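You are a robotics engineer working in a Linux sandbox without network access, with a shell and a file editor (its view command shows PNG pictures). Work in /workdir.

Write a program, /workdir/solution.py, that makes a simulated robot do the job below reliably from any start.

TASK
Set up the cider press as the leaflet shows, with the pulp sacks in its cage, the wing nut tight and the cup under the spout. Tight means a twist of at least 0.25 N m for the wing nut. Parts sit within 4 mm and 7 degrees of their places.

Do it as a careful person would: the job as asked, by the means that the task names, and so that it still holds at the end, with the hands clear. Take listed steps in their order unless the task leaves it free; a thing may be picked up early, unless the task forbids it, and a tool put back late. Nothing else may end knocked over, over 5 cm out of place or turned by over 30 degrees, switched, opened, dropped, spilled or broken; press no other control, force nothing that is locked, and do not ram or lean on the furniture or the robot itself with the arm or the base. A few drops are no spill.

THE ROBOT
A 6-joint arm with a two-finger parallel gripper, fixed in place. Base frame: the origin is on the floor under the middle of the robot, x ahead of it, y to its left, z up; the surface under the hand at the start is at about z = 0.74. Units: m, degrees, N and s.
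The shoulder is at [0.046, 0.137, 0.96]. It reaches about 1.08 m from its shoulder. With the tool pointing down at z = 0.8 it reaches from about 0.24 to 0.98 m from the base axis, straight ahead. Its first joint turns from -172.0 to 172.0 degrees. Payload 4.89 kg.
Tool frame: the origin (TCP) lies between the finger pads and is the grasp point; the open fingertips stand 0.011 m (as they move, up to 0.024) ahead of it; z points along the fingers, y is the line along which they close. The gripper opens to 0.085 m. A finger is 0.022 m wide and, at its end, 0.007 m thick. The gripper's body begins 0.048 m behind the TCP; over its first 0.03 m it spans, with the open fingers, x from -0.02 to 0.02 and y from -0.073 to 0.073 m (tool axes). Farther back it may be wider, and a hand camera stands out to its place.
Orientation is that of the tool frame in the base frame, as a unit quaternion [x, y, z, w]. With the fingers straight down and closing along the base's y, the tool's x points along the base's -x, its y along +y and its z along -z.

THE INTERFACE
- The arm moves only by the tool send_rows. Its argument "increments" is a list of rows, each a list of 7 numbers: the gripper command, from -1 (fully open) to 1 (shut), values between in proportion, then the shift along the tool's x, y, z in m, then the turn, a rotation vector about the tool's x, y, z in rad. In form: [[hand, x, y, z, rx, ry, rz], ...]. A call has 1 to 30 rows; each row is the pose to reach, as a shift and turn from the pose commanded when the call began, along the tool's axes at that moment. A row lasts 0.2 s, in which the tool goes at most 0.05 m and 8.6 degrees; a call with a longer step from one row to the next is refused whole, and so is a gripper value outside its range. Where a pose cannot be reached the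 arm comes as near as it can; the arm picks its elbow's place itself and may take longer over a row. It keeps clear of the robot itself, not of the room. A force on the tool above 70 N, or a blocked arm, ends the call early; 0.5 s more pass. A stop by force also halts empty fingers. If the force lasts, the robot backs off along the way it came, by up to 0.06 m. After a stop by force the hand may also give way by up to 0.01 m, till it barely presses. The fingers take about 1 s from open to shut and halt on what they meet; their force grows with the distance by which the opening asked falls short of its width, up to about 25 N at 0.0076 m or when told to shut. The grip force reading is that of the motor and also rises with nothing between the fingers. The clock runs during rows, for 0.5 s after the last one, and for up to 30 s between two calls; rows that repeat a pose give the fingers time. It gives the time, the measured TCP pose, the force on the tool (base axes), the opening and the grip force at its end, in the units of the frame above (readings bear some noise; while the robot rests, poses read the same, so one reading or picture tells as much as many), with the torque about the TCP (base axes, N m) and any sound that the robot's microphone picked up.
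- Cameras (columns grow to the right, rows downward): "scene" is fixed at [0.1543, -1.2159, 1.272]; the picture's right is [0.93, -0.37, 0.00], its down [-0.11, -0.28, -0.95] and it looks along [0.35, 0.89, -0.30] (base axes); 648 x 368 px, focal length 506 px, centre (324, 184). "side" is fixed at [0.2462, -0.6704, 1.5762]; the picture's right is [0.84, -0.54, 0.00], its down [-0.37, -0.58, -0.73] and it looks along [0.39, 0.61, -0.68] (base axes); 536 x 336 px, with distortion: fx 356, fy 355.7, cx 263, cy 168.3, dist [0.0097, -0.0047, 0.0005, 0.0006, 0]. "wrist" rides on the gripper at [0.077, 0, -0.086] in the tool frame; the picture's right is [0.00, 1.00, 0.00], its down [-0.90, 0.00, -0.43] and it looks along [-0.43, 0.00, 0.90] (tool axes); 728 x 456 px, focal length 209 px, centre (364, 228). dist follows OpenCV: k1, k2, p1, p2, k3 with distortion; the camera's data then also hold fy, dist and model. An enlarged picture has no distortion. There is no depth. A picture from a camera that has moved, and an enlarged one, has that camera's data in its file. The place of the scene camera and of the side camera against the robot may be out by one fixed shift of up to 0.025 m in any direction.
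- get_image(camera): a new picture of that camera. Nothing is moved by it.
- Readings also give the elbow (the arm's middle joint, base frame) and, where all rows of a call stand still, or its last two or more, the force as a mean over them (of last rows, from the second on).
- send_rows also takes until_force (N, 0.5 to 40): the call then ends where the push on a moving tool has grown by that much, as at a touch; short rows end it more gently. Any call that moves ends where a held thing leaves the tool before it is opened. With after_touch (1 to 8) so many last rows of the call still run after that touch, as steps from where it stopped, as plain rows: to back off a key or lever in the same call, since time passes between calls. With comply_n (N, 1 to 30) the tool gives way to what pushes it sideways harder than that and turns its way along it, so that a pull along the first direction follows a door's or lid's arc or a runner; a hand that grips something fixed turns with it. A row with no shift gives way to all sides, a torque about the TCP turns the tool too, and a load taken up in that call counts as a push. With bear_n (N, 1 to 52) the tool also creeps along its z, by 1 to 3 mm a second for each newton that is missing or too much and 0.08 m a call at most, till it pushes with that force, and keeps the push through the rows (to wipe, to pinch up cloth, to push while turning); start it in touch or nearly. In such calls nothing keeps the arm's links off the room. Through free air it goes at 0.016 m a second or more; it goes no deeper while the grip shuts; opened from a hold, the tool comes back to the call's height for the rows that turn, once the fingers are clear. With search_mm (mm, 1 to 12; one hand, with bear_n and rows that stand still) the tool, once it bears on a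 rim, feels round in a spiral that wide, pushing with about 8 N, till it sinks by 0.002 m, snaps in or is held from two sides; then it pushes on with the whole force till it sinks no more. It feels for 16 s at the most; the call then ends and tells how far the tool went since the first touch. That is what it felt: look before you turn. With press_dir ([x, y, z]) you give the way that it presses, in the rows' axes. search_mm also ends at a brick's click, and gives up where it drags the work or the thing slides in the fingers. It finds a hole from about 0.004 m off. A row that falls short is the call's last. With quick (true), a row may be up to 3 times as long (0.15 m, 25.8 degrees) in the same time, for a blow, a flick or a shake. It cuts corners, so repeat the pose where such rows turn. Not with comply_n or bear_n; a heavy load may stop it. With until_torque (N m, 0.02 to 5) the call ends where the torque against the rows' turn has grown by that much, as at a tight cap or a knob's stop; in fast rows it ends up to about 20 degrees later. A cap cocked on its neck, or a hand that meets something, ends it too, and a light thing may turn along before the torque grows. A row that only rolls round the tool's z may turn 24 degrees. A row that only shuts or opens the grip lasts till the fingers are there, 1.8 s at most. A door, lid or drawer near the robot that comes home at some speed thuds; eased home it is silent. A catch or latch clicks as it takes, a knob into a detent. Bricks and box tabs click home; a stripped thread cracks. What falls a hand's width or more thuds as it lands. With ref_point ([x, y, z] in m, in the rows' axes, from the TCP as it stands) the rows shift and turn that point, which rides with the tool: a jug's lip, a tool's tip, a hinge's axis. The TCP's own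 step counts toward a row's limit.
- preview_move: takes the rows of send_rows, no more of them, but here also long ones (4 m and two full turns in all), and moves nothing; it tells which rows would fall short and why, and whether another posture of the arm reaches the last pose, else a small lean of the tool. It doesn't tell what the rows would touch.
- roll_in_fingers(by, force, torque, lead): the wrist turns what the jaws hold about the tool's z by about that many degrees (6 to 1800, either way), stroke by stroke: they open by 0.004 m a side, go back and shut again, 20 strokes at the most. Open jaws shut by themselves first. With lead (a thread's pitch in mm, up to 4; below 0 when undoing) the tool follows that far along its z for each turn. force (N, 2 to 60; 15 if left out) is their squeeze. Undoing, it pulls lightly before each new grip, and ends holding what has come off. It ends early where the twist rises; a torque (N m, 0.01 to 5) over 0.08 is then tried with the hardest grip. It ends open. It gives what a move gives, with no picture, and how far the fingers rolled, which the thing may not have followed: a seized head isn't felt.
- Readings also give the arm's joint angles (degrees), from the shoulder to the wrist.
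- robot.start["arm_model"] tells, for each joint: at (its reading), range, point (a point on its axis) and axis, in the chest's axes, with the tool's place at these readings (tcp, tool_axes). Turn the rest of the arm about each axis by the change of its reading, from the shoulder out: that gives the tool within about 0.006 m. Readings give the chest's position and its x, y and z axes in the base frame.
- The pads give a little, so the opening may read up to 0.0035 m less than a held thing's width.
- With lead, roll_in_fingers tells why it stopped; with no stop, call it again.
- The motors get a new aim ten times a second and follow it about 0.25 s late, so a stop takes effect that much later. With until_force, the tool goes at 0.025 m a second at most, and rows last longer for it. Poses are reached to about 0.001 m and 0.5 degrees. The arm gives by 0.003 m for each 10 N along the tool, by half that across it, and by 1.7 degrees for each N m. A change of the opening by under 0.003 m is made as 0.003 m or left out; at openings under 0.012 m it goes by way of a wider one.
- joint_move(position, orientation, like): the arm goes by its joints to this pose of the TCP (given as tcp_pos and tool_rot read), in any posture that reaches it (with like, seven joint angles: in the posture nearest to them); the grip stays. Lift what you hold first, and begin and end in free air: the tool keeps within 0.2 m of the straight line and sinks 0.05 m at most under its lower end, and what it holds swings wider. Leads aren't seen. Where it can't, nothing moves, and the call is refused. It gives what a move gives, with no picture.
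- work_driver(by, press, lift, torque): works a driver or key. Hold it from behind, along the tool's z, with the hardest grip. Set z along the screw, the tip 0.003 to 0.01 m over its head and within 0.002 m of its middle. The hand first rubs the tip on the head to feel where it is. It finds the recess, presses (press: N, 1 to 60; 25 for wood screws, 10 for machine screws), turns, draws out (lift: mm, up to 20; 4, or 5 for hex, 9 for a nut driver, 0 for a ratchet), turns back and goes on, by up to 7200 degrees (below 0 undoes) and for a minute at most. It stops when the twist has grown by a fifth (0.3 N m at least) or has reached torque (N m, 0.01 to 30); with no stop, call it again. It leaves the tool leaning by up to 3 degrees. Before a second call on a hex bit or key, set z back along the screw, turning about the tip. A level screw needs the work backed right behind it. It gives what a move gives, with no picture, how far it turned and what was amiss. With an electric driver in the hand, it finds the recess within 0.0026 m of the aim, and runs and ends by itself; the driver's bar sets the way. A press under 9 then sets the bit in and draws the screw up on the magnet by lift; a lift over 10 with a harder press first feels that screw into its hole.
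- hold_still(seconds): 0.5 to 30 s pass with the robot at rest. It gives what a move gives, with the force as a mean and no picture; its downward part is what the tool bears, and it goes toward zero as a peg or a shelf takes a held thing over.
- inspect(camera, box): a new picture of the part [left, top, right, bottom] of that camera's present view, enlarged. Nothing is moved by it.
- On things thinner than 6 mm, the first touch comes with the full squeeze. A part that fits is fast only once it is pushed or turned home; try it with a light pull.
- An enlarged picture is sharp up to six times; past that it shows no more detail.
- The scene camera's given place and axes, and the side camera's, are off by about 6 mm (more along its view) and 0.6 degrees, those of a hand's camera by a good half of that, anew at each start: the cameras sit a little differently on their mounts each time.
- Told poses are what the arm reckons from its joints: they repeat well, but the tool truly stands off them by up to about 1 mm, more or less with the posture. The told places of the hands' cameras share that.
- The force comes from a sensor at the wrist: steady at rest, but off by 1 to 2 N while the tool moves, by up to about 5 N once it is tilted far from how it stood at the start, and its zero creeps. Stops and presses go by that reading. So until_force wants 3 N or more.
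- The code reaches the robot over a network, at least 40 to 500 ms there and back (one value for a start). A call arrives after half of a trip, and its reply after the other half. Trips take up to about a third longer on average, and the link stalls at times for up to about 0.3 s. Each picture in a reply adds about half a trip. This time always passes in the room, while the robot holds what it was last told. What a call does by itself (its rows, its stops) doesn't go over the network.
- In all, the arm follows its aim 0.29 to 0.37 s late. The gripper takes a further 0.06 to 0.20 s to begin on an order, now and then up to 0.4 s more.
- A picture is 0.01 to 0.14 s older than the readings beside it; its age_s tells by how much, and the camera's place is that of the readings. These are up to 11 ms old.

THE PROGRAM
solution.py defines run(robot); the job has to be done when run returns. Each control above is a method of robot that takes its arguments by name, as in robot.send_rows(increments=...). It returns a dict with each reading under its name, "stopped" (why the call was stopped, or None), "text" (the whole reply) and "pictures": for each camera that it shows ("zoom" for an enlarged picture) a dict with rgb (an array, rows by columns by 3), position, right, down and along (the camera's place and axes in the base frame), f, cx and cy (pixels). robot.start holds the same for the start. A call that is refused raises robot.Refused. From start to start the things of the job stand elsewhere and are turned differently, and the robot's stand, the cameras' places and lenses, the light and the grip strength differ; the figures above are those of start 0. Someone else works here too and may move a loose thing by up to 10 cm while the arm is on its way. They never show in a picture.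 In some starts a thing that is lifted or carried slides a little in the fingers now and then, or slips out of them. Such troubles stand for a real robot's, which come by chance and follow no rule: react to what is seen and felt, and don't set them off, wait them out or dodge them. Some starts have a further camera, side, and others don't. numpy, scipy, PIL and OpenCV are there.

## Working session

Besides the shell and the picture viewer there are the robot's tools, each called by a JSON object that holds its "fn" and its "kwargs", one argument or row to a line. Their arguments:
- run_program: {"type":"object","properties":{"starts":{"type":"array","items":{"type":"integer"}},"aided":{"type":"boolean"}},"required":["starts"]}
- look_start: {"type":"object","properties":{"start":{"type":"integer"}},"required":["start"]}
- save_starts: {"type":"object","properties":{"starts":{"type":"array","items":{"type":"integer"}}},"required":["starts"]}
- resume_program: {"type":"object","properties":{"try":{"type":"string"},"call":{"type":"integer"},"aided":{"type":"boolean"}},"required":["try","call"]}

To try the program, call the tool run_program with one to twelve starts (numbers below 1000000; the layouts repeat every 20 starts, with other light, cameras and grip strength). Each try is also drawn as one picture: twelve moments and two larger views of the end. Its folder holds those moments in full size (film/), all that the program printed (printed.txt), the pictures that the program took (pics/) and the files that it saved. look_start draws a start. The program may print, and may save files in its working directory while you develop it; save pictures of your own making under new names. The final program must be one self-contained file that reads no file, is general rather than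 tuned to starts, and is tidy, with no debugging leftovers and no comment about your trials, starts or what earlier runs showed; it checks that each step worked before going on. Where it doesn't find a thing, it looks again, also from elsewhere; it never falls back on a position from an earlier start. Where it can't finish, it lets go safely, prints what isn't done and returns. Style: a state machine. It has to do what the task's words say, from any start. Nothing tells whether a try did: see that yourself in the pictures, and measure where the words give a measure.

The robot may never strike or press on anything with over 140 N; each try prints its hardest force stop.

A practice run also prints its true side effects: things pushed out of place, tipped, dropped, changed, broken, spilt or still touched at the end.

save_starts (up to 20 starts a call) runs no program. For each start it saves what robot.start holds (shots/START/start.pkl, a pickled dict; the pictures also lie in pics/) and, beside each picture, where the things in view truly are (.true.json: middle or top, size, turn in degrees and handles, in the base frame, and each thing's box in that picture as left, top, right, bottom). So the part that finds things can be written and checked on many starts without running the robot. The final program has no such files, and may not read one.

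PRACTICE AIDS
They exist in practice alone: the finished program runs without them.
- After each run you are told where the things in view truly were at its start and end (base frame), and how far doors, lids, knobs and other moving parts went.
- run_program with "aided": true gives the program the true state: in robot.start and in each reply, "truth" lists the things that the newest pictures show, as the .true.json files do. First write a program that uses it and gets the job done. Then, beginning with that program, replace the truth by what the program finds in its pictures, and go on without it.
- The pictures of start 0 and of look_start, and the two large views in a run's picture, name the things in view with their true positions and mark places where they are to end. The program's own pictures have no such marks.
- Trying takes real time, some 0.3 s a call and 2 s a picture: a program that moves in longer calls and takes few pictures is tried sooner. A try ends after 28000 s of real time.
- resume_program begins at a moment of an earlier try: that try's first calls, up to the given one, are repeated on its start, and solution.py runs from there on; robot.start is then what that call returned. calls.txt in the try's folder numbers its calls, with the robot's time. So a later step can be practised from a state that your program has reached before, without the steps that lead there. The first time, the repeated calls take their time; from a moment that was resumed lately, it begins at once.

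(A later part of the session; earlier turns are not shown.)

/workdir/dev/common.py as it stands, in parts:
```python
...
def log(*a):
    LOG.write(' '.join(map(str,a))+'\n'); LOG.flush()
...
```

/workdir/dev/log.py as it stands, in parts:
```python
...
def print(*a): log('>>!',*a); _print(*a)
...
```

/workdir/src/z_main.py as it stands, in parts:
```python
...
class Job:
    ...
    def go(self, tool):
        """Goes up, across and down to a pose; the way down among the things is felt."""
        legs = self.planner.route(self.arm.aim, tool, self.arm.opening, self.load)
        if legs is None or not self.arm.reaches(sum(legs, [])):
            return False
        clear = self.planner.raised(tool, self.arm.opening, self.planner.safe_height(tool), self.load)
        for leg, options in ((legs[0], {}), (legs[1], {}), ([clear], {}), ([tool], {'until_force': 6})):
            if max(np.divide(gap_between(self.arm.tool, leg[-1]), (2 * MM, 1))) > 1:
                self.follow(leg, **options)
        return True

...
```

```bash
cd /workdir
python3 - <<'E'
import collections
for r in ('020_start41','020_start43'):
    R=collections.defaultdict(list)
    for l in open(f'runs/{r}/log.txt'):
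        if l.startswith('TRIAL') and '->' in l:
            w=l.split(); i=w.index('->'); R[' '.join(w[1:4]+[w[5]])].append((int(w[-2])-int(w[i+2]),int(w[-1])-int(w[i+3]),int(w[i+4])))
    print(r)
    for k,v in R.items():
        if k.endswith(' 0') or k.endswith(' 10'): print(' ',k,' '.join('%d,%d,%d'%x for x in v))
E
grep -B1 'left the tool' runs/020_start43/log.txt | cut -c1-130
```

```text
020_start41
  23 20 53 0 3,1,-41 2,-1,-41 4,-1,-40 3,0,-40 3,1,-40 3,0,-41
  23 20 53 10 3,-1,-46 4,0,-47 2,-2,-46
  20 20 53 0 3,-1,-40 3,1,-41 3,1,-41 2,0,-41 3,0,-41 3,1,-41
  20 20 53 10 3,1,-46 3,1,-46 3,-1,-46
  18 30 53 0 4,-1,-41 2,-1,-38 3,-1,-41 2,0,-41 4,-1,-41 1,-1,-39
  18 30 53 10 3,-2,-46 3,-1,-45 3,-1,-46
  18 30 48 0 3,-1,-47 3,0,-46 2,0,-45 2,0,-46 4,-1,-47 3,0,-45
  18 30 48 10 3,-1,-51 3,0,-51 3,0,-51
020_start43
  23 20 53 0 4,0,-40 4,0,-39 4,-1,-39 3,-1,-39 4,-1,-39 4,0,-40
  23 20 53 10 4,-1,-46 4,0,-46
  20 20 53 0 3,-1,-39 3,0,-41 4,-2,-40 4,0,-39 3,0,-39 3,-1,-39
  20 20 53 10 4,-1,-46 3,-1,-45 4,0,-45
  18 30 53 0 4,-1,-40 4,-1,-39 3,-1,-41 4,-2,-40 4,-1,-40
  18 30 53 10 3,-1,-45 3,0,-44 4,-1,-45
  18 30 48 0 3,-1,-45 3,0,-45 4,0,-44 3,-1,-45 3,-1,-46
  18 30 48 10 3,0,-50 3,-1,-50 3,0,-51
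  #339 t448 send1  p[599.7 193.9 910.8] F[-1.5 -0.8  2.4] T[0.01, -0.06, 0.03] gap43.6 g41  mean force: [-1.38, -0.72, 1.2]
  #340 t450 send3  p[591.7 175.9 955.4] F[-0.8  0.1 -1.8] T[-0.2, -0.01, 0.04] gap25.2 g1 stopped in row 3: the held thing left th
--
  #451 t571 send1  p[597.9 193.1 916. ] F[-1.3 -0.8  0.1] T[0.07, -0.16, 0.05] gap41.9 g41  mean force: [-0.76, -0.62, 0.11]
  #452 t573 send3  p[592.1 180.5 956.6] F[-0.8 -0.6 -0.8] T[0.0, -0.03, 0.04] gap23.9 g1 stopped in row 3: the held thing left the
--
  #838 t982 send1  p[590.8 181.2 915.7] F[-1.4 -0.1 -0.6] T[-0.03, -0.11, 0.11] gap41.6 g41  mean force: [-1.03, -0.04, -0.38]
  #839 t984 send2  p[591.5 171.  956. ] F[-1.3 -0.4 -1. ] T[-0.06, -0.1, 0.06] gap30.4 g1 stopped in row 2: the held thing left th
--
  #877 t1026 send1  p[586.8 180.  910.7] F[-1.6 -0.3 -0.7] T[-0.05, -0.11, 0.08] gap43.6 g41  mean force: [-1.34, -0.33, -0.42]
  #878 t1028 send2  p[591.6 171.2 956.4] F[-1.1  0.1 -1.4] T[-0.11, -0.08, 0.05] gap24.8 g1 stopped in row 2: the held thing left 
```

```bash
cd /workdir && awk '/#70[6-9] |#7[1-4][0-9] /' runs/017_start42/log.txt | sed 's/mean force.*//; s/stopped in row \([0-9]*\): the \([a-z]*\).*/STOP \1 \2/' | sed "s/{'until_force': /{F/; s/{'until_torque': 0.12, 'until_force': 12}/{T}/" | cut -c1-135 | head -48; grep 'nut x1' runs/017_start42/log.txt | cut -c1-120 | tail -14
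```

```text
  #706 t1209 send3  p[ 643.1   52.7 1035.8] F[-0.4 -0.1 -0.3] T[0.03, -0.06, 0.02] gap46.3 g0  
>  fit#707 nut x1 0.53 moved [ 0.2 -0.   0.5] 0deg | truth d[ 0.2 -0.2  1.2] yaw 0 tilt 0/0
  #708 t1210 send1  p[ 643.2   52.8 1033.3] F[-0.2  0.2 -0.4] T[-0.02, -0.05, 0.02] gap46.3 g0  
  #709 t1213 send9 {F5} p[643.2  52.7 999.7] F[ 0.3  0.7 -0.3] T[-0.08, 0.03, 0.02] gap46.3 g0  
  #710 t1214 send1  p[643.1  52.9 999.9] F[-0.3  2.3  0.7] T[-0.1, 0.08, 0.01] gap31.9 g38  
  #711 t1221 send30 {T} p[643.2  53.  999.5] F[ 0.3 -0.3 -0.1] T[-0.04, 0.16, -0.09] gap31.9 g38 STOP 18 torque
  #712 t1222 send4  p[643.2  53.  999.4] F[1.5 0.1 0.1] T[-0.04, 0.1, 0.12] gap31.9 g39  
  #713 t1224 send4  p[643.2  53.  999.4] F[-0.7  0.2  0.4] T[-0.07, 0.19, 0.02] gap31.9 g39  
  #714 t1226 send4  p[643.2  53.  999.4] F[0.5 0.  0.5] T[-0.04, 0.05, 0.17] gap31.9 g39  
  #715 t1227 send4  p[643.2  53.  999.3] F[-0.1  1.   1.4] T[-0.15, 0.27, 0.09] gap31.9 g39  
  #716 t1229 send4  p[643.2  53.1 999.3] F[-1.3 -0.2  1.7] T[0.05, 0.1, 0.14] gap31.9 g40  
  #717 t1230 send4  p[643.2  53.1 999.3] F[-2.   0.1  1. ] T[0.04, -0.23, 0.15] gap31.7 g39  
  #718 t1232 send4  p[643.2  53.2 999.3] F[-0.1  0.2  0.3] T[-0.01, -0.25, 0.12] gap31.7 g38  
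  #719 t1234 send4  p[643.2  53.2 999.3] F[-0.6  0.   1.5] T[0.03, 0.19, 0.03] gap31.2 g39  
  #720 t1235 send4  p[643.2  53.2 999.3] F[-1.2  0.7  0.9] T[-0.07, -0.07, -0.01] gap30.7 g38  
  #721 t1237 send4  p[643.3  53.2 999.3] F[ 0.7 -0.2 -0.2] T[0.05, -0.19, -0.12] gap30.0 g39  
  #722 t1239 send4  p[643.3  53.2 999.3] F[-2.1  0.4  2.3] T[0.02, 0.01, 0.11] gap29.5 g39  
  #723 t1240 send4  p[643.3  53.2 999.3] F[-1.5  0.   1.7] T[0.06, 0.07, 0.28] gap29.5 g39  
  #724 t1242 send4  p[643.5  53.2 999.2] F[ 0.8  0.1 -0.1] T[-0.06, 0.07, 0.25] gap29.5 g38  
  #725 t1244 send4  p[643.5  53.1 999.2] F[-0.2 -0.3  0.5] T[0.17, 0.33, 0.38] gap29.5 g39  
  #726 t1245 send4  p[643.5  53.1 999.2] F[ 1.  -0.5  0.3] T[0.07, -0.14, 0.34] gap29.5 g39  
  #727 t1247 send4  p[643.5  53.1 999.1] F[ 1.1 -0.4 -0.4] T[0.21, 0.21, 0.49] gap29.5 g38  
  #728 t1248 send4  p[643.5  53.1 999.1] F[-0.5  0.2  1. ] T[0.22, 0.4, 0.38] gap29.5 g39  
  #729 t1250 send4  p[643.5  53.1 999.1] F[-1.1  0.6  1.4] T[0.03, 0.31, 0.63] gap29.5 g39  
  #730 t1251 send4  p[643.5  53.1 999.1] F[-1.6  0.9  0.4] T[-0.37, -0.23, 0.36] gap29.5 g39  
  #731 t1253 send1  p[643.5  53.1 999.1] F[-0.2  0.  -0.6] T[0.01, -0.04, 0.02] gap46.1 g0  
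  #732 t1254 send1  p[ 643.4   53.2 1036.1] F[ 0.3  0.4 -0.6] T[-0.04, 0.03, 0.02] gap46.1 g0  
== next_step wing nut #732 t1254
== tighten wing nut #732 t1254
  #733 t1259 send23  p[ 643.7   52.9 1035. ] F[-0.1 -0.6 -0.5] T[0.1, -0.02, 0.02] gap46.1 g0  
  #734 t1260 send3  p[ 643.7   52.9 1035. ] F[-0.6 -0.3  0.2] T[0.05, -0.09, 0.02] gap46.1 g0  
>  fit#735 nut x1 0.28 moved [-0.1 -0.2 -0.7] 3deg | truth d[ 0.4 -0.1 -0.2] yaw -21 tilt 0/0
  #736 t1262 send1  p[ 643.6   53.1 1032.9] F[-0.1  0.4 -0.5] T[-0.05, -0.04, 0.02] gap46.1 g0  
  #737 t1264 send9 {F5} p[643.2  52.4 998.7] F[-0.3  0.2  0.3] T[-0.01, -0.06, 0.03] gap46.1 g0  
  #738 t1266 send1  p[643.2  52.4 998.9] F[ 1.  -0.2  0.4] T[0.04, -0.11, -0.04] gap29.5 g39  
  #739 t1267 send30 {T} p[643.2  52.5 998.9] F[-0.2  0.7  0.3] T[-0.07, -0.04, -0.44] gap29.5 g39 STOP 2 torque
  #740 t1269 send4  p[643.1  52.4 998.9] F[ 0.3 -0.9  0.1] T[0.21, 0.32, 0.41] gap29.5 g38  
  #741 t1270 send4  p[643.1  52.5 998.8] F[-1.1 -0.1 -0.5] T[-0.24, -0.35, 0.65] gap29.5 g39  
  #742 t1272 send4  p[643.1  52.5 998.8] F[-2.   0.1  1.3] T[-0.05, -0.03, 0.5] gap29.5 g38  
  #743 t1273 send1  p[643.2  52.5 998.8] F[ 0.  -0.1 -0.5] T[0.02, 0.0, 0.02] gap46.1 g0  
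  #744 t1274 send1  p[ 643.1   52.5 1035.3] F[-0.2  0.1 -0.3] T[0.0, -0.05, 0.01] gap46.1 g0  
== next_step wing nut #744 t1274
== locate cup #744 t1274
  #746 t1276 send2  p[ 643.1   52.5 1078.7] F[ 0.1 -0.4 -0.2] T[0.08, 0.0, 0.01] gap85.2 g0  
  #747 t1280 send16  p[613.5 277.4 945.5] F[ 1.   0.7 -0.7] T[-0.1, 0.12, -0.04] gap85.2 g0  
>  fit#572 nut x1 0.58 moved [ 0.1 -0.5 -0.1] 1deg | truth d[ 0.8 -1.1 -0. ] yaw -0 tilt 1/0
>  fit#597 nut x1 0.47 moved [-0.2 -0.   0.1] 0deg | truth d[ 0.2 -0.  -0.3] yaw -0 tilt 0/0
>  fit#607 nut x1 0.54 moved [ 0.4 -0.3  0.9] 0deg | truth d[ 0.5 -0.3  1. ] yaw 0 tilt 0/0
>  fit#617 nut x1 0.53 moved [ 0.2 -0.2  0.4] 0deg | truth d[-0.  -0.3  0.4] yaw 0 tilt 0/0
>  fit#627 nut x1 0.56 moved [-0.2 -0.3 -0.8] 0deg | truth d[ 0.8 -0.2 -0.4] yaw -0 tilt 0/0
>  fit#637 nut x1 0.54 moved [ 0.3 -0.3  0.8] 0deg | truth d[ 0.  -0.4  0.4] yaw -0 tilt 0/0
>  fit#647 nut x1 0.55 moved [0.1 0.  0.2] 0deg | truth d[ 0.4 -0.1  0.6] yaw -0 tilt 0/0
>  fit#657 nut x1 0.55 moved [0.2 0.2 0.6] 0deg | truth d[ 0.2 -0.2  1.2] yaw 0 tilt 0/0
>  fit#667 nut x1 0.53 moved [ 0.1 -0.2  0.1] 0deg | truth d[ 0.  -0.2  1.4] yaw 0 tilt 0/0
>  fit#677 nut x1 0.55 moved [-0.  -0.2 -0.2] 0deg | truth d[ 0.5 -0.3  0.1] yaw -0 tilt 0/0
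>  fit#687 nut x1 0.55 moved [ 0.1 -0.1  0.3] 0deg | truth d[ 0.2 -0.3  0.4] yaw 0 tilt 0/0
>  fit#697 nut x1 0.54 moved [ 0.2 -0.2  0.4] 0deg | truth d[ 0.3 -0.4  0.8] yaw 0 tilt 0/0
>  fit#707 nut x1 0.53 moved [ 0.2 -0.   0.5] 0deg | truth d[ 0.2 -0.2  1.2] yaw 0 tilt 0/0
>  fit#735 nut x1 0.28 moved [-0.1 -0.2 -0.7] 3deg | truth d[ 0.4 -0.1 -0.2] yaw -21 tilt 0/0
```

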